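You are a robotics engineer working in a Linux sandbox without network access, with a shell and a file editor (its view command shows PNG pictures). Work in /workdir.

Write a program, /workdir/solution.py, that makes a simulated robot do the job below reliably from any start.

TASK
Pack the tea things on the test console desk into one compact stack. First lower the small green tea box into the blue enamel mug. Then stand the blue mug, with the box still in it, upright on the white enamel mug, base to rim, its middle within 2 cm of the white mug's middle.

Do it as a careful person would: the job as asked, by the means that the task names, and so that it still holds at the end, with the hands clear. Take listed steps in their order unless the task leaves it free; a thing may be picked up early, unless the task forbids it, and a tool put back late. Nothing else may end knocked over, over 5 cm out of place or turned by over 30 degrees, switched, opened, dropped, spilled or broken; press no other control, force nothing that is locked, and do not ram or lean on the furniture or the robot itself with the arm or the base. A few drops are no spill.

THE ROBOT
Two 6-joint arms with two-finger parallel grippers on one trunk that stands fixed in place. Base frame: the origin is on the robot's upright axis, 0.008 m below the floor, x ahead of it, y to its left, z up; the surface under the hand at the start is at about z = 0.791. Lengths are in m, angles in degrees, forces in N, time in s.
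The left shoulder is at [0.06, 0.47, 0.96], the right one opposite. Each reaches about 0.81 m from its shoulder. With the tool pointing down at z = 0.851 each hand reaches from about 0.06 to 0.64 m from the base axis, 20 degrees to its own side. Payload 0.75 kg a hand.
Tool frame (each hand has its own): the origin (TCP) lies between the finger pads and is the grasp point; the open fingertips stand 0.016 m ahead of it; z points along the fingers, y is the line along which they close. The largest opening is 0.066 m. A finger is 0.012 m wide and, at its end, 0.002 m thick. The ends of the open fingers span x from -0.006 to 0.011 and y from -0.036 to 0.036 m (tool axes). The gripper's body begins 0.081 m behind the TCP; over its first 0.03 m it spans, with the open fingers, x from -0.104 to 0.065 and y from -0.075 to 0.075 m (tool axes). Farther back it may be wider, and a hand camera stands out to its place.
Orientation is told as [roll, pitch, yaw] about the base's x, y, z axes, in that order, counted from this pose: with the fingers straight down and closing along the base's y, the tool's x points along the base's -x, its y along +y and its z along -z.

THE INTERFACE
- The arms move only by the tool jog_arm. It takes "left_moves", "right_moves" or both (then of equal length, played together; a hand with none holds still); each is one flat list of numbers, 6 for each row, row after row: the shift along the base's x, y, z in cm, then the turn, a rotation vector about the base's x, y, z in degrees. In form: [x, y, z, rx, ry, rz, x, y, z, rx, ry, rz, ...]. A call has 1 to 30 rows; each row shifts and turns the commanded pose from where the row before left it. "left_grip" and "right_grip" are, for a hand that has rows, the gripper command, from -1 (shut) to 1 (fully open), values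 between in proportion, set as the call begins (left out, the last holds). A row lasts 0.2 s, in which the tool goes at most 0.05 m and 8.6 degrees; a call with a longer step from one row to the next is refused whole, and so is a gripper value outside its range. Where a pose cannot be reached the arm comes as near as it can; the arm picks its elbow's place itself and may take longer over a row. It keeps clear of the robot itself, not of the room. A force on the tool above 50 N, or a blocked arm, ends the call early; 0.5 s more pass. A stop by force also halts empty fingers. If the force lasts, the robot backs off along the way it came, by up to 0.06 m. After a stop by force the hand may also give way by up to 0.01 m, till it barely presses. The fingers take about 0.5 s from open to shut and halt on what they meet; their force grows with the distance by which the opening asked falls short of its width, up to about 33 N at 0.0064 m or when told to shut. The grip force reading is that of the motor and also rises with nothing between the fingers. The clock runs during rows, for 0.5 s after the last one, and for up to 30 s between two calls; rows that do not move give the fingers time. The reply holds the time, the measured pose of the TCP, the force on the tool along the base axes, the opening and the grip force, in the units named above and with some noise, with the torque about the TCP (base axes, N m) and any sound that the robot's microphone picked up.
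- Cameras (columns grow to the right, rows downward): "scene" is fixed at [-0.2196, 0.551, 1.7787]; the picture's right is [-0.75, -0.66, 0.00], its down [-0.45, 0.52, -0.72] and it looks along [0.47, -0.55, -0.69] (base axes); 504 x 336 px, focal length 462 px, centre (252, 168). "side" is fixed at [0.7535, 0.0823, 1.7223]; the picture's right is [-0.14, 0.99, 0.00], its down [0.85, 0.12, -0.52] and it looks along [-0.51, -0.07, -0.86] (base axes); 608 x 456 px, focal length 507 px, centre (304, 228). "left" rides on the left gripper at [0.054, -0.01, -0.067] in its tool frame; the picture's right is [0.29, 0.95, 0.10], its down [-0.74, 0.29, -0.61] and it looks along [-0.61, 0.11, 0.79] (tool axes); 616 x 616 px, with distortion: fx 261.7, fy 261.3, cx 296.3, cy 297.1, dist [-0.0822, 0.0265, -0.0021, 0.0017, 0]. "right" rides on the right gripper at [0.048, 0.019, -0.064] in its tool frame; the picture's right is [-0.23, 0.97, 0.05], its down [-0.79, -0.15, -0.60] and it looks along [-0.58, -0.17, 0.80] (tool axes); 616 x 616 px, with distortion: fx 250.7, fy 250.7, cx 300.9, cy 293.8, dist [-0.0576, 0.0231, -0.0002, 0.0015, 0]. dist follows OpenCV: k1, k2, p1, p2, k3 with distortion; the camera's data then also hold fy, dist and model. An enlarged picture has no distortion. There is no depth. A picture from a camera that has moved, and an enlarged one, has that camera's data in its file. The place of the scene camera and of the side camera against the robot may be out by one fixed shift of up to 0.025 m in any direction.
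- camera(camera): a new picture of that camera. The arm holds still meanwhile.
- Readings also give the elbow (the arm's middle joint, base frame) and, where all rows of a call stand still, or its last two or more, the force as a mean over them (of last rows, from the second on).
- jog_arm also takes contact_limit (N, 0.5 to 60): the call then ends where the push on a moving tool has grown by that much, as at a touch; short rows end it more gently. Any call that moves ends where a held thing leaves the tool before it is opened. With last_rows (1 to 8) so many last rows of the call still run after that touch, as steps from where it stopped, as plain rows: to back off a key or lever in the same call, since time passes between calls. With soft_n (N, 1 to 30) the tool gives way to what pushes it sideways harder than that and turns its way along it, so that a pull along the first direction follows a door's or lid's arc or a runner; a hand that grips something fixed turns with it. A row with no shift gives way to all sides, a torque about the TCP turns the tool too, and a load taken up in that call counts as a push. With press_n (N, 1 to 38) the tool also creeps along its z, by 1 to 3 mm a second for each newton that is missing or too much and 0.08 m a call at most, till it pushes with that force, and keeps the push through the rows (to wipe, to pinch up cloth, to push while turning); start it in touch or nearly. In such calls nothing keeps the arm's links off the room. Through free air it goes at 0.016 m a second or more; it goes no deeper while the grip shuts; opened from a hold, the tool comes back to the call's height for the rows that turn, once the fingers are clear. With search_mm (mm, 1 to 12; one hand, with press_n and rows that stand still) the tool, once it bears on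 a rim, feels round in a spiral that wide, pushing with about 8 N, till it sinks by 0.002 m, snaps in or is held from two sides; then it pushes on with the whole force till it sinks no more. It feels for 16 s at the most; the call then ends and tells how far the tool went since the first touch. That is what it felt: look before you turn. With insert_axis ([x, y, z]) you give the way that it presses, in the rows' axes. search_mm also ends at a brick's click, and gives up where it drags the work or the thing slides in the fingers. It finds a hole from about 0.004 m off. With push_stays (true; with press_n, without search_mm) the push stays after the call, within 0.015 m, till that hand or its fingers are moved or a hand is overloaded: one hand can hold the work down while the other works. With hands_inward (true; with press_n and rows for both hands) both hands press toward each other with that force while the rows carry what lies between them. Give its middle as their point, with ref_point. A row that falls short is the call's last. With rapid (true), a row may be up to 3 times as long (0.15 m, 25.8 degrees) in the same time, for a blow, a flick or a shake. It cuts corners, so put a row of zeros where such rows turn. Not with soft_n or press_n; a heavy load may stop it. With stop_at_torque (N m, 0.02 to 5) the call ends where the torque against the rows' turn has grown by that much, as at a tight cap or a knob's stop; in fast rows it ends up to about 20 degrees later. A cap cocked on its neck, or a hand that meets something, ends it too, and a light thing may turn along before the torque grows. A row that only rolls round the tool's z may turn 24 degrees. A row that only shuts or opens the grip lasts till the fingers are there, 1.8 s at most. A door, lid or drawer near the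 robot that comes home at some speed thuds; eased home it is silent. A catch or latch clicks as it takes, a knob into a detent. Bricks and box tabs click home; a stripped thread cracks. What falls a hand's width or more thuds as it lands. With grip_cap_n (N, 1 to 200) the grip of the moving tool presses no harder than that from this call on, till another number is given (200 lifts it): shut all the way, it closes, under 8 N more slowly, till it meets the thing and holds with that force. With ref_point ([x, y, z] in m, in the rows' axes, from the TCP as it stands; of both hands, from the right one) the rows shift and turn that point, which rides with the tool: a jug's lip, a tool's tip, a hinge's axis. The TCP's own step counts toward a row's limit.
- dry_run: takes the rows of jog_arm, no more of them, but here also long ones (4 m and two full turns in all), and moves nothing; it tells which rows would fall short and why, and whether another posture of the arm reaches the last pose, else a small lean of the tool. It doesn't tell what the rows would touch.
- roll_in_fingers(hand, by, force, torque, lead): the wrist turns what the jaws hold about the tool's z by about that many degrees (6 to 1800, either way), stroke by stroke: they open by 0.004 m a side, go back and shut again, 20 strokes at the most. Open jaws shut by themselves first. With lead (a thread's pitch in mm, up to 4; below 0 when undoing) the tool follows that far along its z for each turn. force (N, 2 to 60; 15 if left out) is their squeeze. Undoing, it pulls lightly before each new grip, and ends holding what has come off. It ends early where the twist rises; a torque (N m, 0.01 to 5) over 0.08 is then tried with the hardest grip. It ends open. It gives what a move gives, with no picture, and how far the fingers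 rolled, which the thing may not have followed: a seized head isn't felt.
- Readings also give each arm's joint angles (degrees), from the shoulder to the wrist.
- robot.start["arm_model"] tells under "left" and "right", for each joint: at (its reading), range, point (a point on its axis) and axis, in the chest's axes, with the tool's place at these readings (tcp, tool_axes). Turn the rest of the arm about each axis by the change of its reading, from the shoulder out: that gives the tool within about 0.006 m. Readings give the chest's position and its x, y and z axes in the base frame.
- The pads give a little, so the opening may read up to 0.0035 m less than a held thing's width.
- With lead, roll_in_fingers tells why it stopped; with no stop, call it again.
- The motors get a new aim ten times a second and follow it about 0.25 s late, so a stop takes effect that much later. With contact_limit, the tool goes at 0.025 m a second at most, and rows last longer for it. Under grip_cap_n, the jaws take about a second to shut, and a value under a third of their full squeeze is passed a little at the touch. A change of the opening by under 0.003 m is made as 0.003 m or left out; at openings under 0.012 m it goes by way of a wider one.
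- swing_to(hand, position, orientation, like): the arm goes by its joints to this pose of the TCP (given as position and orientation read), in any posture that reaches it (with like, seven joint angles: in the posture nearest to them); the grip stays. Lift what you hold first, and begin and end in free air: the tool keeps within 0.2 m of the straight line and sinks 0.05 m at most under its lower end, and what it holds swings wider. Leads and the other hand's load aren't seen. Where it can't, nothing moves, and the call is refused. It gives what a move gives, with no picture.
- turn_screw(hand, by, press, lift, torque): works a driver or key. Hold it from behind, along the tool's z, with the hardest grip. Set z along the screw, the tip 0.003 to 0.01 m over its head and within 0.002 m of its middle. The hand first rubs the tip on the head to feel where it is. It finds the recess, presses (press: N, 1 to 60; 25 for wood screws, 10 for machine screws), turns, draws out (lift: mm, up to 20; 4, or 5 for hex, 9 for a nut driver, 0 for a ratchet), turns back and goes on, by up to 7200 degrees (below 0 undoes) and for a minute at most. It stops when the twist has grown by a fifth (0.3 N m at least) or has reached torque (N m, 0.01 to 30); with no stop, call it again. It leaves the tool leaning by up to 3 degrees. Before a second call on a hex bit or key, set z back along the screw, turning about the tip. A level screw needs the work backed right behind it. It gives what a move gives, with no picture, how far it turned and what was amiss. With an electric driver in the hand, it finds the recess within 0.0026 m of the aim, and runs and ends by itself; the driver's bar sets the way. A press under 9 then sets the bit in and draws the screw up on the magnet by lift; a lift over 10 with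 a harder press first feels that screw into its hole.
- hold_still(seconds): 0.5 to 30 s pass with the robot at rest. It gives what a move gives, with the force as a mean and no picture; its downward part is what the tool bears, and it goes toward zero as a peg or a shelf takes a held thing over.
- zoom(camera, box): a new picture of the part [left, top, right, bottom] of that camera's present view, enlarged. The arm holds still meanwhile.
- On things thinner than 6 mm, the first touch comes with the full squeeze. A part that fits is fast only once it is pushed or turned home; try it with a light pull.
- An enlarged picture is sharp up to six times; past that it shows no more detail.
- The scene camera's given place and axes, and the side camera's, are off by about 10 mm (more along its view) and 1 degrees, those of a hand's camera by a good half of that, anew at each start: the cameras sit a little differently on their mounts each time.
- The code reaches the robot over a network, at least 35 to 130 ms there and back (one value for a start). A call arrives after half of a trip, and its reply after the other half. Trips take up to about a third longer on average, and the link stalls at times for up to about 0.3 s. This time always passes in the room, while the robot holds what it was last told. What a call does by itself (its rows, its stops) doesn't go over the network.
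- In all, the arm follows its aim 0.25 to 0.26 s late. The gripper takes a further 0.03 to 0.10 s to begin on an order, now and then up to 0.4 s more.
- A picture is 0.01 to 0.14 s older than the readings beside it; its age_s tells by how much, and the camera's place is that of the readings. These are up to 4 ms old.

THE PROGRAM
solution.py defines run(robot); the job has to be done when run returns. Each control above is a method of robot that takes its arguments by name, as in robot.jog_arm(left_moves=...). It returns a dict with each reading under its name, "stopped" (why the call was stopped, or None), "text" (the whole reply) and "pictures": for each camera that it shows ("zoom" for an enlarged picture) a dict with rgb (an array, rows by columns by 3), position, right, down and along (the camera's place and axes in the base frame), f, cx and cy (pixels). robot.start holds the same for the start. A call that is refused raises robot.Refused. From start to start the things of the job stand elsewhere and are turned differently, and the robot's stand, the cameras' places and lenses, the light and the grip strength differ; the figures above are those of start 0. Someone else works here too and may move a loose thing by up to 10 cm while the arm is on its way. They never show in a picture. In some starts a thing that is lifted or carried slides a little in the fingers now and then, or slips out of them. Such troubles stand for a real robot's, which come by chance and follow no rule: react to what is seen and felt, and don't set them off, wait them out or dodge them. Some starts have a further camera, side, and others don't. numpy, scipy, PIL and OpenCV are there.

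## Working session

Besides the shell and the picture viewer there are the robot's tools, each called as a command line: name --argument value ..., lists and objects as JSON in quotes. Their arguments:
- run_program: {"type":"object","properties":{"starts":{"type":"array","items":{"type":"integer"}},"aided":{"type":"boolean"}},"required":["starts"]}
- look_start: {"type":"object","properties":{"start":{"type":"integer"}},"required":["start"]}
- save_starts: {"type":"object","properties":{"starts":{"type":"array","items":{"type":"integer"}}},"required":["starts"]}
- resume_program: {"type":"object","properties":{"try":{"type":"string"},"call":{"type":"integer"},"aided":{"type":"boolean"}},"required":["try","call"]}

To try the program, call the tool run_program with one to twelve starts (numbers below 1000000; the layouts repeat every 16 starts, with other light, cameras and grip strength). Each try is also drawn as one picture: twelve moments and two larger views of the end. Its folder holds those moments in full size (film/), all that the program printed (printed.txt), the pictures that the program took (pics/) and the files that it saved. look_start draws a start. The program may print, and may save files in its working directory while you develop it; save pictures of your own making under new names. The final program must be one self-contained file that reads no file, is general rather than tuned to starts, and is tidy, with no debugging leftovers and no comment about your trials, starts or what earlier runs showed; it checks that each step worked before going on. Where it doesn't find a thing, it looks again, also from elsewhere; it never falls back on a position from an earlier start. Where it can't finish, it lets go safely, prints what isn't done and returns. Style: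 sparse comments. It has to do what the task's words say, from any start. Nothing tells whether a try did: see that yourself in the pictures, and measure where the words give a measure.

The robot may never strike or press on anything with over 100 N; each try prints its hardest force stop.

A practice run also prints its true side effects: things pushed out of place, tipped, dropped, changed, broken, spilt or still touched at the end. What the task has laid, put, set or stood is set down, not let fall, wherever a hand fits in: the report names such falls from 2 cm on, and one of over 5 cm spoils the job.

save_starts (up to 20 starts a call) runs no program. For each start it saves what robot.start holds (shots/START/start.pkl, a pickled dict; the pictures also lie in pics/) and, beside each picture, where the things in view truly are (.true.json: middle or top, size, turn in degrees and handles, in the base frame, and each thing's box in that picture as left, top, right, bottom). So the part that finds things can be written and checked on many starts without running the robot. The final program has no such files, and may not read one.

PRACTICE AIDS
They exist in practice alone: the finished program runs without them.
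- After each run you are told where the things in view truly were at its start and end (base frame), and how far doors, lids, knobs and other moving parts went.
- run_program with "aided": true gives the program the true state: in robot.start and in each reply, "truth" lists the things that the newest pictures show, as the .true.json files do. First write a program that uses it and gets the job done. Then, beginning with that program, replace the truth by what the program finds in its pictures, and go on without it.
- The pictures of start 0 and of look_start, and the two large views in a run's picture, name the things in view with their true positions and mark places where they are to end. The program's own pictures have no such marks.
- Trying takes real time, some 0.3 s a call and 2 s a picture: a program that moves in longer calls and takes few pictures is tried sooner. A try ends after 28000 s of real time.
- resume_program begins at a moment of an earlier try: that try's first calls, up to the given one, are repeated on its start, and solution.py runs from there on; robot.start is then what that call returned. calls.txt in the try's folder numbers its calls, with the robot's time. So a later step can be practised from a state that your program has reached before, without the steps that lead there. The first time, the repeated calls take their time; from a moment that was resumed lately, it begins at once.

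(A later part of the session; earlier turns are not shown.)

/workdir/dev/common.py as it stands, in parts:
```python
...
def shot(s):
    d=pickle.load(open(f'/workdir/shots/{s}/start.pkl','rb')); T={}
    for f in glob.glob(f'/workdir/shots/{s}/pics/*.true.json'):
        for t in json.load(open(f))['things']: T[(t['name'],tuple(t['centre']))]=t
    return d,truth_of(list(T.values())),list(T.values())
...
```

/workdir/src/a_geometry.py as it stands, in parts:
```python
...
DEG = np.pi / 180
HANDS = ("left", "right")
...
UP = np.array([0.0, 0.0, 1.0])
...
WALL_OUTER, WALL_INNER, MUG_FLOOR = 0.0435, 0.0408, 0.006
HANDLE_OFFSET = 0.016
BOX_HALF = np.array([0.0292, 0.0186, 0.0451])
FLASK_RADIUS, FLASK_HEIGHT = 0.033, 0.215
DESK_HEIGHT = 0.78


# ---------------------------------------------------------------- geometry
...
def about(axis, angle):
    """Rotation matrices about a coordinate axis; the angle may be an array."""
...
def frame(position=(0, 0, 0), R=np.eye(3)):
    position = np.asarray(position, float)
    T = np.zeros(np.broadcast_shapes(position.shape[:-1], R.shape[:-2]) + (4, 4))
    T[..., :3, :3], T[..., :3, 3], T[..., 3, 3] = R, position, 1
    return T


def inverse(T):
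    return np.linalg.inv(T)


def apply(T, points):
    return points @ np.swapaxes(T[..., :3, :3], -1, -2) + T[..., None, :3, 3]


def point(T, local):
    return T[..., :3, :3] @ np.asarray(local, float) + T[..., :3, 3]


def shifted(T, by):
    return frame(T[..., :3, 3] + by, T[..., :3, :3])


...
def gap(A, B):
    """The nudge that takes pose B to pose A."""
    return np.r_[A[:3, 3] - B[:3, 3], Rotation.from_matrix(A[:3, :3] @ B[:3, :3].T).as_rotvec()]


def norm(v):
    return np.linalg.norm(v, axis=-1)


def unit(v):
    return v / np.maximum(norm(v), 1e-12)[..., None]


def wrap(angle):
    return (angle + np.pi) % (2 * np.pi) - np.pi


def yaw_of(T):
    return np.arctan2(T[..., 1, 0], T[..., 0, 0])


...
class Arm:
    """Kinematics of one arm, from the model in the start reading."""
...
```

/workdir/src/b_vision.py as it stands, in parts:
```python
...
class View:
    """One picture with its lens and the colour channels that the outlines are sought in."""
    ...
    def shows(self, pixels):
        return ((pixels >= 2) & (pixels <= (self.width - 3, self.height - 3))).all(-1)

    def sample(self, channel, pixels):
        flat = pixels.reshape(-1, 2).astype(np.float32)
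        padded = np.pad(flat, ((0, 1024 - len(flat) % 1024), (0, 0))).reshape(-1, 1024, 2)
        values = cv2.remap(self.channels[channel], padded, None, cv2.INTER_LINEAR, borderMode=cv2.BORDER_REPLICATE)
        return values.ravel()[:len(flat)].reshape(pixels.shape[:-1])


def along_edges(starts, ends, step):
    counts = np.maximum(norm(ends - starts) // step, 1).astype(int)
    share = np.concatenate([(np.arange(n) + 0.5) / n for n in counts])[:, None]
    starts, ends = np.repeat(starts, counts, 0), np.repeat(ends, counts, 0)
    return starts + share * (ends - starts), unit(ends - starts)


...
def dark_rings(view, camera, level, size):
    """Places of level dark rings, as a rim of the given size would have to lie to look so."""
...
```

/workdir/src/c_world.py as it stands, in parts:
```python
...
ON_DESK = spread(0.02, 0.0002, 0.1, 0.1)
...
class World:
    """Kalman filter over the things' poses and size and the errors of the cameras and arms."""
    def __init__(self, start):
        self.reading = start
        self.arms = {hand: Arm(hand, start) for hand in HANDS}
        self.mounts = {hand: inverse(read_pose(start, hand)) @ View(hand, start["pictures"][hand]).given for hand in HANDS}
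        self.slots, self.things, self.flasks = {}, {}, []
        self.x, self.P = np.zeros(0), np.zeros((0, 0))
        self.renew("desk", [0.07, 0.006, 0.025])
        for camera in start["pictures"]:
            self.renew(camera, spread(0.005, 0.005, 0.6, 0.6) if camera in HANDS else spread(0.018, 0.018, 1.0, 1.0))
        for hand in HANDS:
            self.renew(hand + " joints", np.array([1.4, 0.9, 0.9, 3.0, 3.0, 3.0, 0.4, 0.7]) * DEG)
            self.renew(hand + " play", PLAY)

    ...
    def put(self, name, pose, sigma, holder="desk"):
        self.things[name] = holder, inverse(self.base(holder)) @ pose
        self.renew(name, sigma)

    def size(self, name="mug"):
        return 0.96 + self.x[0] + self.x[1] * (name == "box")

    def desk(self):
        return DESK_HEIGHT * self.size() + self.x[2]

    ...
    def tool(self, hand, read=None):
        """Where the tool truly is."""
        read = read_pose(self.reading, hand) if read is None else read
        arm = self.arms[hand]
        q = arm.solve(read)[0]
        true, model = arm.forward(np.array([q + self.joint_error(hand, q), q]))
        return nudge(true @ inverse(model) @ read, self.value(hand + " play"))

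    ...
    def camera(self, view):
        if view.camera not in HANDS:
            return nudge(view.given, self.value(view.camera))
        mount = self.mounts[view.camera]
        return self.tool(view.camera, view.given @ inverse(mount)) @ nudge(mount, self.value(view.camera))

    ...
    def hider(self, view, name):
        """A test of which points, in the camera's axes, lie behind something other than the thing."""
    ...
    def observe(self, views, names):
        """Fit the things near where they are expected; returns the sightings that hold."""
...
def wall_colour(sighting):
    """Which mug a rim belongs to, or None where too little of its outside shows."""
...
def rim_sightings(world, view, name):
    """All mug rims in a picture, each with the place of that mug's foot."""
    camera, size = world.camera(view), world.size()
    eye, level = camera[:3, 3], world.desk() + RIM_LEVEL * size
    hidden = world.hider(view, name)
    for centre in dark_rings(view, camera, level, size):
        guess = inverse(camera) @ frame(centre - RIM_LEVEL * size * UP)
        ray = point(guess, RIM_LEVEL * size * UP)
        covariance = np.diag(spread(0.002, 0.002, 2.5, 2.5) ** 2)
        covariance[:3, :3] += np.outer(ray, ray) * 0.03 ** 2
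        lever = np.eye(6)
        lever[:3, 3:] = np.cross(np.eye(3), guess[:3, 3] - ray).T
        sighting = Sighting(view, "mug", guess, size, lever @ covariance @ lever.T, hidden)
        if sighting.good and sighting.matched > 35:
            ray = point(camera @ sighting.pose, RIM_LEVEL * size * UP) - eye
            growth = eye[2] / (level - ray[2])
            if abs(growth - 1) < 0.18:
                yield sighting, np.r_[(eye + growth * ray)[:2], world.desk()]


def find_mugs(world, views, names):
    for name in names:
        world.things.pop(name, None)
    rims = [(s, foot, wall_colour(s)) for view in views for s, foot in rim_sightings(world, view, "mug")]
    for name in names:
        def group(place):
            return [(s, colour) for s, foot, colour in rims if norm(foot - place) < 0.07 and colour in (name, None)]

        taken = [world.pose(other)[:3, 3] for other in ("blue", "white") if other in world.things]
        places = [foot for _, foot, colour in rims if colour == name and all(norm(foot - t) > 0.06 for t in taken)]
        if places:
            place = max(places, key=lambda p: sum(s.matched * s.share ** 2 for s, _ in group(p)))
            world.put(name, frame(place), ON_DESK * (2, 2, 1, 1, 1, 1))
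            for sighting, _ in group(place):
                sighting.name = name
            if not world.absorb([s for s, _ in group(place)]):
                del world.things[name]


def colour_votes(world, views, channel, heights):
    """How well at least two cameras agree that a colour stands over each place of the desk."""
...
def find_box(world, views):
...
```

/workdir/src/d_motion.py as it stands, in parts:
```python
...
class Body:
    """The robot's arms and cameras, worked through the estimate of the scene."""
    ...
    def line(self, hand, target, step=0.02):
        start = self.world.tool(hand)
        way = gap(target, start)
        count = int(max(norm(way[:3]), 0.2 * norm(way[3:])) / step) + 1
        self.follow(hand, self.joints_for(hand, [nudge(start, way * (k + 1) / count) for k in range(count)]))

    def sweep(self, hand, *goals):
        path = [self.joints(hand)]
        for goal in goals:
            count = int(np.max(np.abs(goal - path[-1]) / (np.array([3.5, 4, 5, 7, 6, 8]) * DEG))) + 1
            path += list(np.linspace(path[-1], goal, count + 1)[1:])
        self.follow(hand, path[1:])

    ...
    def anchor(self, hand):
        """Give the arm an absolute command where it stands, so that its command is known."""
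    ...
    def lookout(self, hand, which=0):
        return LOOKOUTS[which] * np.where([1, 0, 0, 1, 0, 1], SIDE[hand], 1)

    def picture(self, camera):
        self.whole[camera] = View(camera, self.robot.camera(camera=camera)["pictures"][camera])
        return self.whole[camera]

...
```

```bash
cd /workdir && cat src/d_motion.py dev/common.py dev/logger.py dev/exp1.py dev/mont.py
```

```text
# ---------------------------------------------------------------- moving and looking

FRICTION = np.array([0.15, 0.95, 0.55, 0.1, 0.25, 0.1]) * DEG
LOOKOUTS = np.array([[-45, -45, 130, 0, 65, 0], [-25, -35, 112, 0, 78, -25], [-62, -25, 100, 0, 85, 10]]) * DEG


class Setback(Exception):
    """A step did not go as planned."""


class Body:
    """The robot's arms and cameras, worked through the estimate of the scene."""

    def __init__(self, robot):
        self.robot, self.world = robot, World(robot.start)
        self.whole = {camera: View(camera, picture) for camera, picture in robot.start["pictures"].items()}
        self.command = {hand: read_pose(robot.start, hand) for hand in HANDS}
        self.lag = {hand: np.array([-FRICTION, FRICTION]) for hand in HANDS}

    def joints(self, hand):
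        return self.world.arms[hand].solve(read_pose(self.world.reading, hand))[0]

    def note(self, hand, reading):
        before = self.joints(hand)
        self.world.reading = reading
        travel = min(1.0, np.abs(self.joints(hand) - before).max() / (30 * DEG))
        self.world.loosen(hand + " joints", np.array([0.05, 0.05, 0.1, 0.3, 0.3, 0.2, 0, 0]) * DEG * np.sqrt(travel))
        self.world.loosen(hand + " play", PLAY * np.sqrt(0.1 + travel))

    def jog(self, hand, poses, **options):
        rows = []
        for pose in poses:
            step = gap(pose, self.command[hand])
            parts = int(max(norm(step[:3]) / 0.045, norm(step[3:]) / (8 * DEG))) + 1
            rows += [np.r_[step[:3] * 100, step[3:] / DEG] / parts] * parts
            self.command[hand] = pose
        for first in range(0, len(rows), 30):
            reply = self.robot.jog_arm(**{hand + "_moves": np.ravel(rows[first:first + 30]).tolist()}, **options)
            self.note(hand, reply)
            if reply["stopped"]:
                self.command[hand] = read_pose(reply, hand)
                raise Setback(reply["stopped"])

    def follow(self, hand, path):
        """Go along joint readings, leading each joint by the lag that its friction causes."""
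        lag, start = self.lag[hand], self.joints(hand)
        senses, trail = [], start
        for q in path:
            trail = np.clip(trail, q - 0.06 * DEG, q + 0.06 * DEG)
            senses.append((q - trail) / (0.06 * DEG))
        aims = np.array(path) + lag.mean(0) + np.array(senses) * (lag[1] - lag[0]) / 2
        self.jog(hand, self.world.arms[hand].forward(np.r_[aims, aims[-1:], aims[-1:]]))
        end = self.joints(hand)
        for j in np.flatnonzero(np.abs(senses[-1]) > 0.99):
            side = int(senses[-1][j] > 0)
            short = np.clip(path[-1][j] - end[j], -0.7 * DEG, 0.7 * DEG)
            lag[side, j] += 0.8 * short
            lag[1 - side, j] += 0.3 * short
        lag[:] = lag.mean(0) + np.outer((-0.5, 0.5), np.clip(lag[1] - lag[0], 0.6 * FRICTION, 3.5 * FRICTION))

    def joints_for(self, hand, poses):
        """The joint readings at which the tool truly has these poses."""
        play = self.world.value(hand + " play")
        q, spare = self.world.arms[hand].solve(np.array([nudge(pose, -play) for pose in poses]))
        if spare.min() < 0.002:
            raise Setback("a place is out of reach")
        return np.array([each - self.world.joint_error(hand, each) for each in q])

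    def line(self, hand, target, step=0.02):
        start = self.world.tool(hand)
        way = gap(target, start)
        count = int(max(norm(way[:3]), 0.2 * norm(way[3:])) / step) + 1
        self.follow(hand, self.joints_for(hand, [nudge(start, way * (k + 1) / count) for k in range(count)]))

    def sweep(self, hand, *goals):
        path = [self.joints(hand)]
        for goal in goals:
            count = int(np.max(np.abs(goal - path[-1]) / (np.array([3.5, 4, 5, 7, 6, 8]) * DEG))) + 1
            path += list(np.linspace(path[-1], goal, count + 1)[1:])
        self.follow(hand, path[1:])

    def settle(self, hand, target, tolerance=0.0012):
        for _ in range(5):
            error = gap(target, self.world.tool(hand))
            if norm(error[:3]) + 0.05 * norm(error[3:]) < tolerance:
                break
            self.line(hand, target)

    def anchor(self, hand):
        """Give the arm an absolute command where it stands, so that its command is known."""
        pose = self.world.arms[hand].forward(self.joints(hand) + self.lag[hand].mean(0))
        angles = Rotation.from_matrix(pose[:3, :3] @ TOOL_DOWN).as_euler("xyz", degrees=True)
        try:
            self.note(hand, self.robot.swing_to(hand=hand, position=pose[:3, 3].tolist(), orientation=angles.tolist(),
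                                                like=list(self.world.reading[hand + "_joint angles"])))
        except self.robot.Refused:
            return
        self.command[hand] = pose

    def grip(self, hand, opening, force=200):
        order = float(np.clip(2 * opening / FULL_OPENING - 1, -1, 1))
        self.jog(hand, [self.command[hand]] * 6, grip_cap_n=force, **{hand + "_grip": order})

    def lookout(self, hand, which=0):
        return LOOKOUTS[which] * np.where([1, 0, 0, 1, 0, 1], SIDE[hand], 1)

    def picture(self, camera):
        self.whole[camera] = View(camera, self.robot.camera(camera=camera)["pictures"][camera])
        return self.whole[camera]

    def close_up(self, camera, names):
        """An enlarged picture of the things, or None where this camera has them out of view."""
        world, whole = self.world, self.whole[camera]
        if camera in HANDS:
            eye = world.tool(camera) @ nudge(world.mounts[camera], world.value(camera))
        else:
            eye = world.camera(whole)
        hulls = [apply(inverse(eye) @ world.pose(name), BOX_VERTICES * 1.3 if name == "box" else
                       np.r_[ring(0.06, 0, 12), ring(0.085, 0.075, 12), ring(0.06, 0.1, 12)]) for name in names]
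        pixels = [p for p in map(whole.pixels, hulls) if whole.shows(p).mean() > 0.25]
        if not pixels:
            return None
        limit = np.array([whole.width, whole.height])
        pixels = np.concatenate(pixels).clip(0, limit)
        share = max((np.ptp(pixels, axis=0) / limit).max(), 1 / 6)
        if share > 0.7:
            return self.picture(camera)
        corner = np.clip((pixels.min(0) + pixels.max(0) - share * limit) / 2, 0, (1 - share) * limit)
        box = [int(v) for v in np.r_[corner, corner + share * limit]]
        return View(camera, self.robot.zoom(camera=camera, box=box)["pictures"]["zoom"])

    def close_ups(self, names):
        return [view for view in (self.close_up(camera, names) for camera in self.whole) if view]


import glob,pickle,json,sys,time,os
sys.path.insert(0,'/workdir/dev')
for _f in sorted(glob.glob('/workdir/src/*.py')): exec(compile(open(_f).read(),_f,'exec'))
from mont import mont
np.set_printoptions(precision=2,suppress=True,linewidth=220)
def truth_of(things):
    out={}
    mugs=sorted([t for t in things if 'mug' in t['name']],key=lambda t:-t['centre'][1]-10*(t['centre'][2]))
    if len(mugs)==2:
        for n,t in zip(('blue','white'),mugs):
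            s=sum(t['size'])/(.1242+.09+.0842); R=about(2,t['yaw']*DEG)
            out[n]=frame(np.array(t['centre'])-R@[HANDLE_OFFSET*s,0,MUG_HEIGHT*s/2],R); out['size']=s
        out['desk']=(out['white'][2,3]*2+t['foot_top_z'][0])/3
    for t in things:
        if 'tea box' in t['name']: out['box']=frame(t['centre'],about(2,t['yaw']*DEG))
        if 'flask' in t['name']: out['flask']=np.array(t['centre'])
    return out
def shot(s):
    d=pickle.load(open(f'/workdir/shots/{s}/start.pkl','rb')); T={}
    for f in glob.glob(f'/workdir/shots/{s}/pics/*.true.json'):
        for t in json.load(open(f))['things']: T[(t['name'],tuple(t['centre']))]=t
    return d,truth_of(list(T.values())),list(T.values())
def draw(im,view,name,pose,size,col,K=1,hidden=None):
    for pts,*_ in outline(name,inverse(pose)[:3,3],size):
        P=apply(pose,pts)
        if hidden is not None: P=P[~hidden(P)]
        for u in (view.pixels(P)+.5)*K-.5:
            if abs(u).max()<5000: cv2.circle(im,(int(round(u[0])),int(round(u[1]))),1,col,-1)
def none(p): return np.zeros(len(p),bool)


# ======== development only
import pickle as _pk, time as _time, traceback as _tb
class _Log:
    def __init__(s, robot):
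        s.robot, s.start, s.Refused = robot, robot.start, robot.Refused; s.log=[('start',{},robot.start)]
    def __getattr__(s, n):
        def f(**k):
            try: r = getattr(s.robot, n)(**k)
            except s.robot.Refused as e:
                dbg('REFUSED', n, e); s.log.append((n,k,str(e))); raise
            s.log.append((n, k, {**r,'pictures':{c:{a:b for a,b in p.items() if a!='rgb'} for c,p in r['pictures'].items()}}))
            if r.get('stopped'): dbg('STOPPED', r['stopped'])
            for key in r:
                if 'sound' in key or 'heard' in key: dbg('SOUND', key, r[key])
            return r
        return f
_F=[]
def dbg(*a):
    if not _F: _F.append(open('dbg.txt','w')); np.set_printoptions(precision=1,suppress=True,linewidth=200)
    print(*a,file=_F[0],flush=True)
MM=np.array([1000]*3+[1/DEG]*3)
_run=run
def run(robot):
    L=_Log(robot); t=_time.time(); c=_time.process_time()
    try: _run(L)
    finally:
        dbg('real',round(_time.time()-t),'cpu',round(_time.process_time()-c)); _pk.dump(L.log,open('log.pkl','wb'))
def run(robot):
    body=Body(robot); world=body.world
    for hand in HANDS:
        body.line(hand,shifted(world.tool(hand),0.04*UP))
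        body.sweep(hand,body.lookout(hand)); body.anchor(hand)
        dbg(hand,(body.joints(hand)-body.lookout(hand))/DEG)
    views=[body.picture(c) for c in list(body.whole)]
    world.observe([v for v in views if v.camera in HANDS],['fingers'])
    find_mugs(world,views,['blue','white']); find_box(world,views)
    for n in list(world.things):
        S=world.observe(body.close_ups([n]),[n]); dbg(n,[(s.view.camera,s.matched,s.expected) for s in S])
    for n in world.things: dbg(n,world.pose(n)[:3,3]*1000)
    dbg(world.size(),world.desk())
import sys
from PIL import Image
def mont(fs,cols,w,out='/tmp/a.png'):
    ims=[Image.open(f) if isinstance(f,str) else Image.fromarray(f) for f in fs]
    h=max(int(w*i.size[1]/i.size[0]) for i in ims)
    rows=(len(ims)+cols-1)//cols
    M=Image.new('RGB',(w*cols,h*rows))
    for k,i in enumerate(ims): M.paste(i.resize((w,int(w*i.size[1]/i.size[0])),Image.LANCZOS),(w*(k%cols),h*(k//cols)))
    M.save(out)
if __name__=='__main__':
    mont(sys.argv[3:],int(sys.argv[1]),int(sys.argv[2]))
```

```bash
cd /workdir && ls runs/005_start2 runs/005_start2/pics && cat runs/005_start2/dbg.txt && python3 dev/mont.py 2 700 $(ls runs/005_start2/pics/*.png | sed -n 5,8p)
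```

```text
runs/005_start2:
calls.txt
dbg.txt
film
film.png
log.pkl
pics
printed.txt
solution.py

runs/005_start2/pics:
000_left.json
000_left.png
000_right.json
000_right.png
000_scene.json
000_scene.png
000_side.json
000_side.png
009_scene.json
009_scene.png
010_right.json
010_right.png
011_left.json
011_left.png
012_side.json
012_side.png
013_zoom.json
013_zoom.png
014_zoom.json
014_zoom.png
015_zoom.json
015_zoom.png
016_zoom.json
016_zoom.png
017_zoom.json
017_zoom.png
018_zoom.json
018_zoom.png
019_zoom.json
019_zoom.png
020_zoom.json
020_zoom.png
left [ 1.3 -0.7 -0.4 -1.8  0.6  2.1]
right [-2.7 -0.7 -0.6  2.8  1.1 -3.4]
blue [('scene', 73, 83), ('right', 106, 128), ('left', 99, 123), ('side', 109, 111)]
box [('scene', 100, 104), ('right', 99, 103), ('left', 101, 104), ('side', 60, 60)]
blue [261.   52.7 697. ]
box [462.9 101.2 738.1]
0.9046188717839176 0.6970262684135204
real 24 cpu 2
```

View /tmp/a.png

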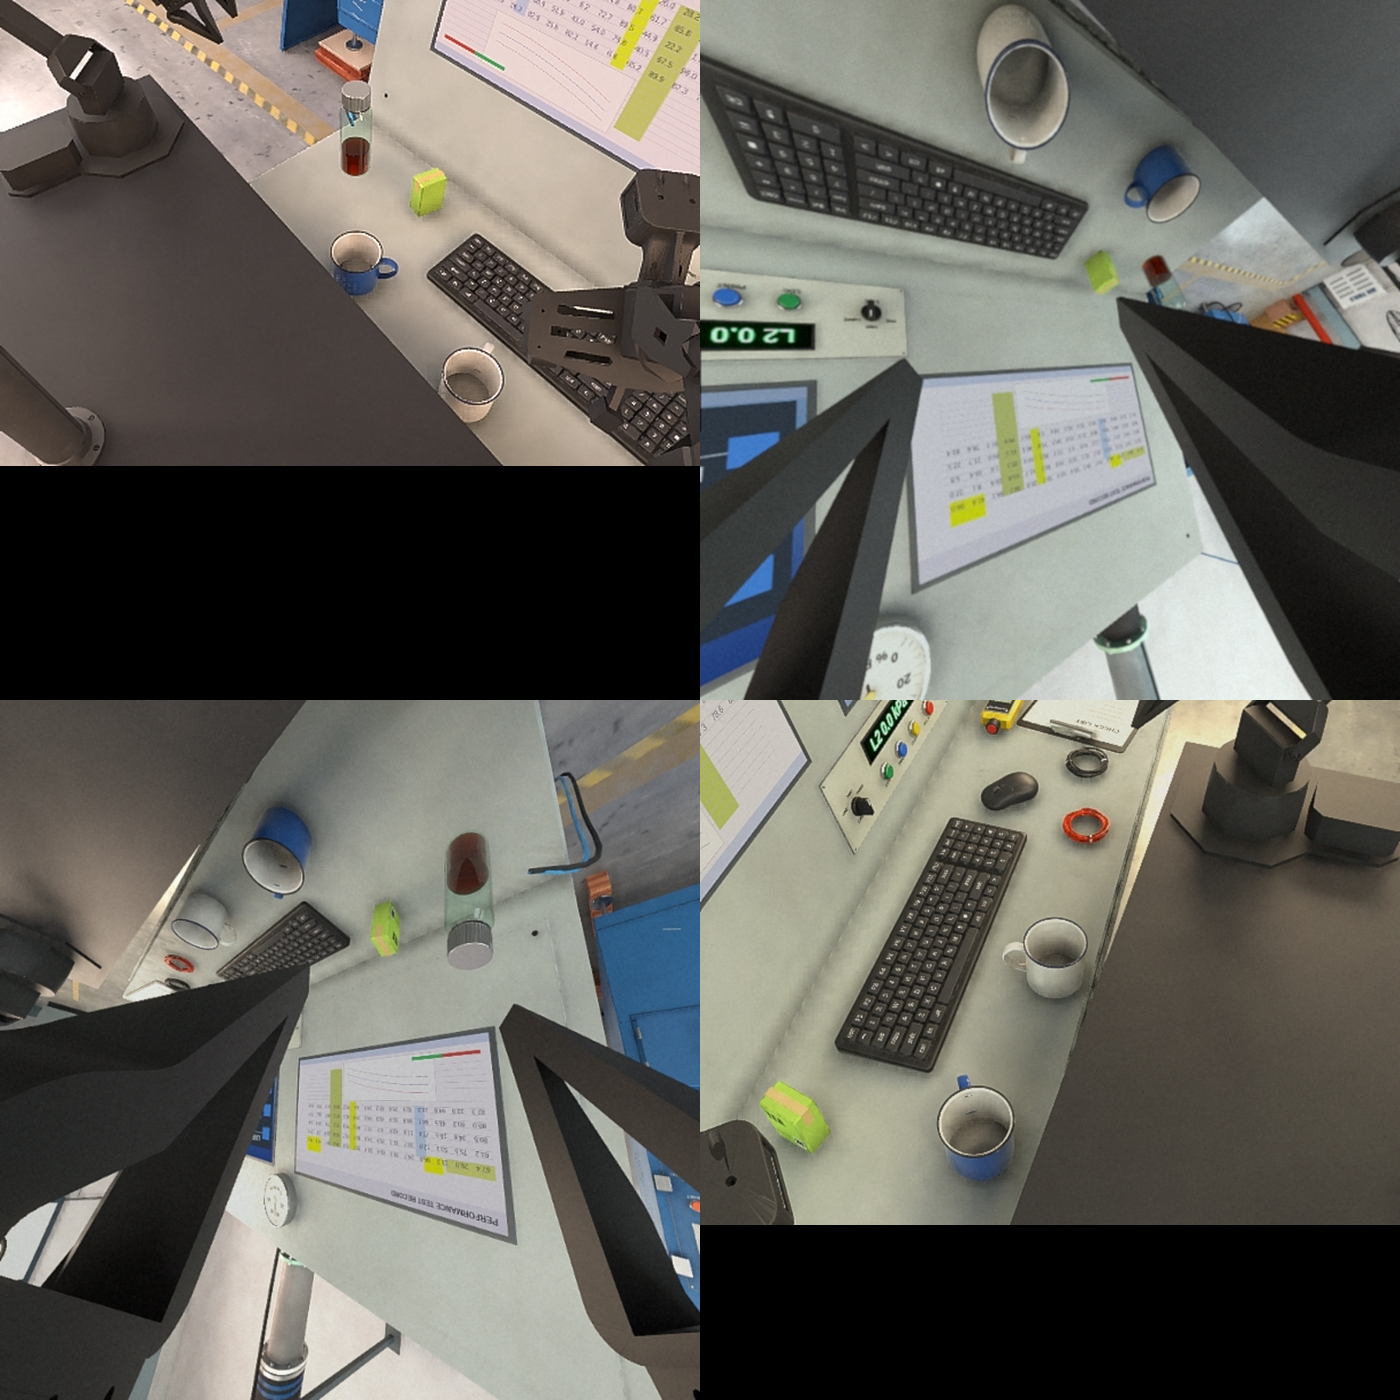

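```bash
cd /workdir && cat runs/005_start2/calls.txt | cut -c1-200 && cat >> dev/common.py <<'EOF'
from PIL import Image
MM=np.array([1000]*3+[1/DEG]*3)
def dbg(*a): print(*a)
def load(run):
    run=glob.glob(f'/workdir/runs/{run}')[0]
    log=pickle.load(open(run+'/log.pkl','rb'))
    files=sorted(f for f in glob.glob(run+'/pics/*.png') if not os.path.basename(f).startswith('000'))
    k=0
    for n,a,r in log[1:]:
        if isinstance(r,str): continue
        for c,p in r['pictures'].items():
            assert files[k].endswith(c+'.png'),(files[k],c)
            p['file']=files[k]; k+=1
    return log
def with_rgb(r):
    return {**r,'pictures':{c:({**p,'rgb':np.array(Image.open(p['file']).convert('RGB'))} if 'rgb' not in p else p) for c,p in r['pictures'].items()}}
class Replay:
    class Refused(Exception): pass
    class End(BaseException): pass
    def __init__(s,run): s.log=load(run); s.start=s.log[0][2]; s.k=0
    def __getattr__(s,n):
        def f(**k):
            s.k+=1
            if s.k>=len(s.log) or s.log[s.k][0]!=n or s.log[s.k][1].get('camera')!=k.get('camera'): raise s.End((s.k,n))
            r=s.log[s.k][2]
            if isinstance(r,str): raise s.Refused(r)
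            return with_rgb(r)
        return f
EOF
cat > /tmp/t.py <<'EOF'
exec(open('/workdir/dev/common.py').read())
R=Replay('005_start2')
body=Body(R); world=body.world
for hand in HANDS:
    body.line(hand,shifted(world.tool(hand),0.04*UP))
    body.sweep(hand,body.lookout(hand)); body.anchor(hand)
views=[body.picture(c) for c in list(body.whole)]
world.observe([v for v in views if v.camera in HANDS],['fingers'])
for v in views:
    print(v.camera,np.array(dark_rings(v,world.camera(v),world.desk()+.08,world.size()))*1000)
    for s,foot in rim_sightings(world,v,'mug'): print('  ',s.matched,s.expected,foot*1000,wall_colour(s))
print({k:(v[:3,3] if np.ndim(v)==2 else v)*1000 for k,v in shot(2)[1].items()})
EOF
python3 /tmp/t.py
```

```text
1 1.6 s jog_arm
2 6.0 s jog_arm
3 6.8 s swing_to
4 8.3 s jog_arm
5 12.7 s jog_arm
6 13.4 s swing_to
7 13.5 s camera
8 13.5 s camera
9 13.6 s camera
10 13.7 s camera
11 14.8 s zoom
12 14.8 s zoom
13 14.9 s zoom
14 14.9 s zoom
15 15.1 s zoom
16 15.2 s zoom
17 15.3 s zoom
18 15.3 s zoom
scene [[ 277.26   83.25  767.77]
 [ 290.93 -178.27  729.68]
 [ 374.75 -119.76  833.63]
 [ 512.78 -385.05  640.19]
 [ 458.74  -17.93  687.4 ]]
   77 90 [267.    70.31 748.8 ] blue
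   85 90 [ 266.42 -189.87  748.8 ] white
right [[ 259.95   51.28  754.11]
 [ 265.07 -212.82  754.11]
 [ 407.1  -280.7   772.8 ]
 [ 409.52 -317.04  772.8 ]
 [ 402.25 -241.93  772.8 ]]
   73 90 [254.6   33.49 748.8 ] blue
   85 90 [ 256.35 -223.62  748.8 ] white
left [[ 263.08   36.53  752.05]
 [ 263.08 -237.83  752.05]
 [ 240.   -160.9   752.05]
 [ 414.36  357.05  752.05]
 [ 406.66  -55.77  752.05]]
   90 90 [ 255.82 -203.43  748.8 ] white
   83 90 [256.51  57.2  748.8 ] blue
side [[ 269.73   52.78  767.84]
 [ 277.26 -245.42  729.8 ]
 [ 440.31 -201.79  729.8 ]
 [ 706.69 -663.37  729.8 ]
 [ 435.71 -137.48  729.8 ]]
   88 90 [266.38  57.82 748.8 ] blue
   89 90 [ 264.69 -205.61  748.8 ] white
{'blue': array([258.38,  52.43, 704.33]), 'size': 894.7721179624666, 'white': array([ 254.46, -209.66,  704.33]), 'desk': np.float64(704.2200625558536), 'box': array([459.,  99., 744.]), 'flask': array([419., 261., 797.])}
```

```bash
cd /workdir && cat > /tmp/t.py <<'EOF'
exec(open('/workdir/dev/common.py').read())
for t in shot(2)[2]: print({k:v for k,v in t.items() if k not in('box',)})
d=shot(2)[0]
print(np.array(d['arm_model']['left']['range']))
print(Arm('left',d).limits/DEG, Arm('left',d).__dict__)
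EOF
python3 /tmp/t.py | cut -c1-260
```

```text
{'name': 'small tea box', 'centre': [0.459, 0.099, 0.744], 'size': [0.052, 0.033, 0.08], 'yaw': 169.0, 'tilt': 0, 'foot_top_z': [0.704, 0.784]}
{'name': 'enamel mug', 'centre': [0.267, 0.041, 0.742], 'size': [0.111, 0.081, 0.075], 'yaw': -53.0, 'tilt': 0, 'foot_top_z': [0.704, 0.779], 'handles': [[0.299, -0.002, 0.752]]}
{'name': 'enamel mug', 'centre': [0.268, -0.205, 0.742], 'size': [0.111, 0.081, 0.075], 'yaw': 19.0, 'tilt': 0, 'foot_top_z': [0.704, 0.779], 'handles': [[0.319, -0.188, 0.752]]}
{'name': 'lid', 'centre': [0.419, 0.261, 0.879], 'size': [0.05, 0.05, 0.03], 'yaw': -125.0, 'tilt': 0, 'foot_top_z': [0.864, 0.894]}
{'name': 'glass tea flask', 'centre': [0.419, 0.261, 0.797], 'size': [0.06, 0.06, 0.186], 'yaw': -125.0, 'tilt': 0, 'foot_top_z': [0.704, 0.89]}
{'name': 'keyboard', 'centre': [0.43, -0.233, 0.717], 'size': [0.442, 0.129, 0.025], 'yaw': -86.0, 'tilt': 0, 'foot_top_z': [0.704, 0.729]}
{'name': 'test console line selector', 'centre': [0.583, -0.327, 0.818], 'handles': [[0.575, -0.327, 0.82]], 'moves': 'turns', 'axis': [0.98, 0.07, -0.19], 'pivot': [0.593, -0.326, 0.816], 'now': 60.0, 'shut_open': [0.0, 120.0]}
[[-175.  175.]
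 [-104.   70.]
 [   0.    0.]
 [   2.  178.]
 [-175.  175.]
 [-105.  126.]
 [-175.  175.]]
[[-175.  175.]
 [-104.   70.]
 [   2.  178.]
 [-175.  175.]
 [-105.  126.]
 [-175.  175.]] {'hand': 'left', 'signs': array([-1.,  1.,  1., -1.,  1., -1.]), 'limits': array([[-3.05,  3.05],
       [-1.82,  1.22],
       [ 0.03,  3.11],
       [-3.05,  3.05],
       [-1.83,  2.2 ],
       [-3.05,  3.05]]), 'shoulder': array([0.06, 0.47, 0.96]), 'upper': np.float64(0.3058395984826033), 'fore': np.float64(0.2999701485148147), 'tool': np.float64(0.19972228218203394), 'crank': np.float64(0.19599801238536263)}
```

```bash
cd /workdir && cat > /tmp/t.py <<'EOF'
exec(open('/workdir/dev/common.py').read())
for s in sorted(range(40),key=lambda s:(s%16,s)):
    d,T,th=shot(s)
    sel=[t for t in th if 'selector' in t['name']]
    if not sel or 'blue' not in T or 'box' not in T: print(s,'-'); continue
    a=np.array(sel[0]['axis']); p=np.array(sel[0]['pivot']); n=unit(a*(1,1,0)); e=np.cross(UP,n)
    off=p@n-(p[2]-T['desk'])*0.194
    print(s,'yaw %.0f'%(np.arctan2(n[1],n[0])/DEG),a[2],'off %.3f'%off,'size %.2f'%T['size'],{k:(int(1000*(off-(T[k][:3,3] if k!='flask' else T[k])@n)),int(1000*((T[k][:3,3] if k!='flask' else T[k])-p)@e)) for k in ('box','blue','white','flask') if k in T},'boxyaw %.0f'%((yaw_of(T['box'])-np.arctan2(n[1],n[0]))/DEG%180),'hy %.0f'%(wrap(yaw_of(T['white'])-yaw_of(T['blue']))/DEG))
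EOF
python3 /tmp/t.py
```

```text
0 -
16 -
32 -
1 -
17 yaw -4 -0.19 off 0.644 size 1.02 {'box': (89, 352), 'blue': (258, 408), 'white': (292, 118), 'flask': (77, 615)} boxyaw 91 hy -30
33 yaw -4 -0.19 off 0.644 size 1.02 {'box': (89, 352), 'blue': (258, 408), 'white': (292, 118), 'flask': (77, 615)} boxyaw 91 hy -30
2 yaw 4 -0.19 off 0.547 size 0.89 {'box': (81, 433), 'blue': (285, 401), 'white': (307, 140), 'flask': (110, 597)} boxyaw 165 hy 72
18 yaw 4 -0.19 off 0.547 size 0.89 {'box': (81, 433), 'blue': (285, 401), 'white': (307, 140), 'flask': (110, 597)} boxyaw 165 hy 72
34 -
3 yaw -1 -0.19 off 0.604 size 0.89 {'box': (111, 399), 'blue': (288, 367), 'white': (293, 212), 'flask': (88, 590)} boxyaw 143 hy -109
19 yaw -1 -0.19 off 0.604 size 0.89 {'box': (111, 399), 'blue': (288, 367), 'white': (293, 212), 'flask': (88, 590)} boxyaw 143 hy -109
35 yaw -1 -0.19 off 0.604 size 0.89 {'box': (111, 399), 'blue': (288, 367), 'white': (293, 212), 'flask': (88, 590)} boxyaw 143 hy -109
4 -
20 -
36 -
5 yaw -5 -0.19 off 0.488 size 0.93 {'box': (36, 401), 'blue': (210, 528), 'white': (241, 124), 'flask': (75, 639)} boxyaw 27 hy -46
21 -
37 yaw -5 -0.19 off 0.488 size 0.93 {'box': (36, 401), 'blue': (210, 528), 'white': (242, 124), 'flask': (75, 639)} boxyaw 27 hy -45
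6 -
22 yaw 0 -0.19 off 0.517 size 0.92 {'box': (140, 512), 'blue': (273, 483), 'white': (230, 114), 'flask': (68, 629)} boxyaw 160 hy 106
38 yaw 0 -0.19 off 0.517 size 0.92 {'box': (140, 512), 'blue': (273, 483), 'white': (230, 114), 'flask': (68, 629)} boxyaw 160 hy 106
7 -
23 -
39 -
8 yaw 2 -0.19 off 0.588 size 0.92 {'box': (37, 551), 'blue': (313, 459), 'white': (308, 98), 'flask': (130, 601)} boxyaw 128 hy 12
24 -
9 -
25 -
10 -
26 -
11 yaw 1 -0.19 off 0.625 size 1.02 {'box': (139, 489), 'blue': (286, 475), 'white': (358, 90)} boxyaw 104 hy -14
27 yaw 1 -0.19 off 0.625 size 1.02 {'box': (139, 489), 'blue': (286, 475), 'white': (358, 90)} boxyaw 104 hy -14
12 yaw -6 -0.19 off 0.531 size 0.90 {'box': (55, 403), 'blue': (184, 451), 'white': (256, 250), 'flask': (77, 633)} boxyaw 114 hy -155
28 yaw -6 -0.19 off 0.531 size 0.90 {'box': (55, 403), 'blue': (184, 451), 'white': (256, 250), 'flask': (77, 633)} boxyaw 114 hy -155
13 -
29 -
14 yaw 1 -0.19 off 0.637 size 1.01 {'box': (101, 302), 'blue': (313, 260), 'white': (302, 85)} boxyaw 70 hy -130
30 yaw 1 -0.19 off 0.637 size 1.01 {'box': (101, 302), 'blue': (313, 260), 'white': (302, 85), 'flask': (86, 554)} boxyaw 70 hy -130
15 yaw 5 -0.19 off 0.524 size 0.89 {'box': (79, 426), 'blue': (181, 490), 'white': (216, 255), 'flask': (72, 634)} boxyaw 173 hy -119
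31 -
```

```bash
cd /workdir && python3 - <<'EOF'
import re
p='src/c_world.py'; s=open(p).read()
s=s.replace("yield sighting, np.r_[(eye + growth * ray)[:2], world.desk()]","yield sighting, (eye + growth * ray)[:2]")
s=s.replace("taken = [world.pose(other)[:3, 3] for","taken = [world.pose(other)[:2, 3] for")
s=s.replace("world.put(name, frame(place), ON_DESK","world.put(name, frame(np.r_[place, world.desk()]), ON_DESK")
s=s.replace("self.slots, self.things, self.flasks = {}, {}, []","self.slots, self.things, self.flasks, self.panel = {}, {}, [], None")
s+='''
def find_handle(world, views, name):
    """Turn a mug's model to where the pictures show its handle; returns how well it shows."""
    pose, size = world.pose(name), world.size()
    yaws = np.arange(120) * 3 * DEG
    points = apply(pose @ frame(R=about(2, yaws)), along_edges(HANDLE[:-1], HANDLE[1:], 0.003)[0] * size)
    score = np.zeros(len(yaws))
    for view in views:
        local = apply(inverse(world.camera(view)), points)
        pixels = view.pixels(local)
        seen = view.shows(pixels) & ~world.hider(view, "handle")(local.reshape(-1, 3)).reshape(len(yaws), -1)
        along = np.gradient(pixels, axis=1)
        pitch = 0.001 * view.focal[0] / np.abs(local[..., 2:])
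        ticks = pixels[:, :, None] + np.arange(-9, 10)[:, None] * (unit(along)[..., ::-1] * (1, -1) * pitch)[:, :, None]
        values = gaussian_filter1d(view.sample("r", ticks), 0.8, axis=1)
        edges = np.clip(np.abs(values[..., 2:] - values[..., :-2]) / 0.07 - 0.2, 0, 1)
        colour = view.sample("blue", pixels) if name == "blue" else view.sample("grey", pixels) > 0.5
        weights = seen * norm(along / pitch) / 3
        score += (weights * (colour * edges[..., :8].max(-1) * edges[..., 9:].max(-1) - 0.35)).mean(1)
    score = gaussian_filter1d(score, 1.5, mode="wrap")
    holder, anchor = world.things[name]
    world.things[name] = holder, anchor @ frame(R=about(2, yaws[score.argmax()]))
    return score


def find_panel(world, views):
    """The console's leaning back panel, as the plane on which the pictures agree best."""
    places = np.array([world.pose(name)[:3, 3] for name in world.things])
    middle = np.r_[places[:, :2].mean(0), world.desk()]
    cameras = [inverse(world.camera(view)) for view in views]
    grid = np.stack(np.meshgrid(0.0, np.arange(-0.5, 0.5, 0.012), np.arange(0.05, 0.5, 0.012), indexing="ij"), -1)[0]
    for view, camera in zip(views, cameras):
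        blur = 0.005 * view.focal[0] / norm(point(camera, middle))
        view.channels["soft"] = cv2.GaussianBlur(view.channels["b"], (0, 0), blur)

    def plane(yaw, behind):
        normal = about(2, yaw)[:, 0]
        return frame(middle + normal * (behind + ((places - middle) @ normal).max()), about(2, yaw) @ about(1, PANEL_LEAN))

    def discord(guess):
        details = []
        for view, camera in zip(views, cameras):
            pixels = view.pixels(apply(camera @ plane(*guess), grid))
            values = view.sample("soft", pixels)
            details.append(np.tanh((values - cv2.blur(values, (7, 7))) / 0.08) * view.shows(pixels))
        return np.sum(np.square(details)) - np.sum(sum(details) ** 2)

    rough = min(itertools.product(np.arange(-56, 57, 4) * DEG, np.arange(0.02, 0.3, 0.015)), key=discord)
    simplex = rough + np.array([[0, 0], [2 * DEG, 0], [0, 0.008]])
    best = minimize(discord, rough, method="Nelder-Mead", options={"initial_simplex": simplex, "maxfev": 40})
    world.panel = plane(*best.x)
    return best

'''
open(p,'w').write(s)
p='src/a_geometry.py'; s=open(p).read()
s=s.replace("HANDLE_OFFSET = 0.016\n","HANDLE_OFFSET = 0.016\nHANDLE = np.array([[51, 0, 73], [55, 0, 74], [64, 0, 74], [72, 0, 69], [76.5, 0, 60], [76, 0, 50], [71, 0, 40],\n                   [63, 0, 31], [52, 0, 24]]) / 1000\n")
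s=s.replace("DESK_HEIGHT = 0.78\n","DESK_HEIGHT = 0.78\nPANEL_LEAN = 11 * DEG\n")
open(p,'w').write(s)
EOF
cat > /tmp/t.py <<'EOF'
exec(open('/workdir/dev/common.py').read())
for st in (1,2):
    log=load(f'005_start{st}')
    world=World(log[0][2]); world.reading=log[6][2]
    views=[View(a['camera'],with_rgb(r)['pictures'][a['camera']]) for n,a,r in log[7:11]]
    world.observe([v for v in views if v.camera in HANDS],['fingers'])
    t=time.time(); find_mugs(world,views,['blue','white']); find_box(world,views); print(time.time()-t)
    T=shot(st)[1]
    for n in ('blue','white'):
        sc=find_handle(world,views,n); k=sc.argmax(); print(n,sc.max(),np.roll(sc,-k)[10:-10].max())
    for n in world.things: print(n,gap(world.pose(n),T[n])*MM)
    t=time.time(); b=find_panel(world,views); n=unit(world.panel[:3,0]*(1,1,0)); print(b.x[0]/DEG,b.fun,world.panel[:3,3]@n,time.time()-t)
    print([(f*1000,round(v,2)) for f,v in colour_votes(world,views,'tea',(0.015,0.03,0.045))],T['flask'])
    print([world.tool(h)[:3,3] for h in HANDS])
EOF
python3 /tmp/t.py
```

```text
1.065199613571167
blue 0.6864086098150346 -0.3362126258694279
white 0.9181096092029395 -0.20580939715614066
blue [-2.04  0.44 -3.9  -0.01 -0.01 -2.  ]
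white [-0.12  1.46 -3.83  0.03 -0.01  1.  ]
box [  -2.35    0.88   -1.96   -0.11    0.17 -178.86]
-3.6503958702087416 -2197.3359375 0.643033749219299 0.5829463005065918
[(array([588.  , 328.  , 801.26]), np.float32(2.07)), (array([ 364.  , -420.  ,  801.26]), np.float32(0.59)), (array([568.  , 252.  , 801.26]), np.float32(0.22))] [0.59 0.32 0.9 ]
[array([0.22, 0.31, 1.07]), array([ 0.22, -0.31,  1.07])]
1.0718400478363037
blue 0.5963971154828425 -0.0021003248126739435
white 0.34254488007642275 0.000660832574049685
blue [ 1.77  0.93 -4.39  0.   -0.01  2.  ]
white [ 3.71  0.57 -4.36  0.02  0.01  2.  ]
box [   2.67    2.44   -3.05    0.07   -0.08 -179.14]
4.685722351074218 -2970.5947265625 0.5490335090266588 0.6070959568023682
[(array([420.  , 264.  , 699.95]), np.float32(1.98)), (array([ 312.  , -460.  ,  699.95]), np.float32(0.61)), (array([ 304.  , -536.  ,  699.95]), np.float32(0.27))] [0.42 0.26 0.8 ]
[array([0.22, 0.31, 1.07]), array([ 0.22, -0.31,  1.07])]
```

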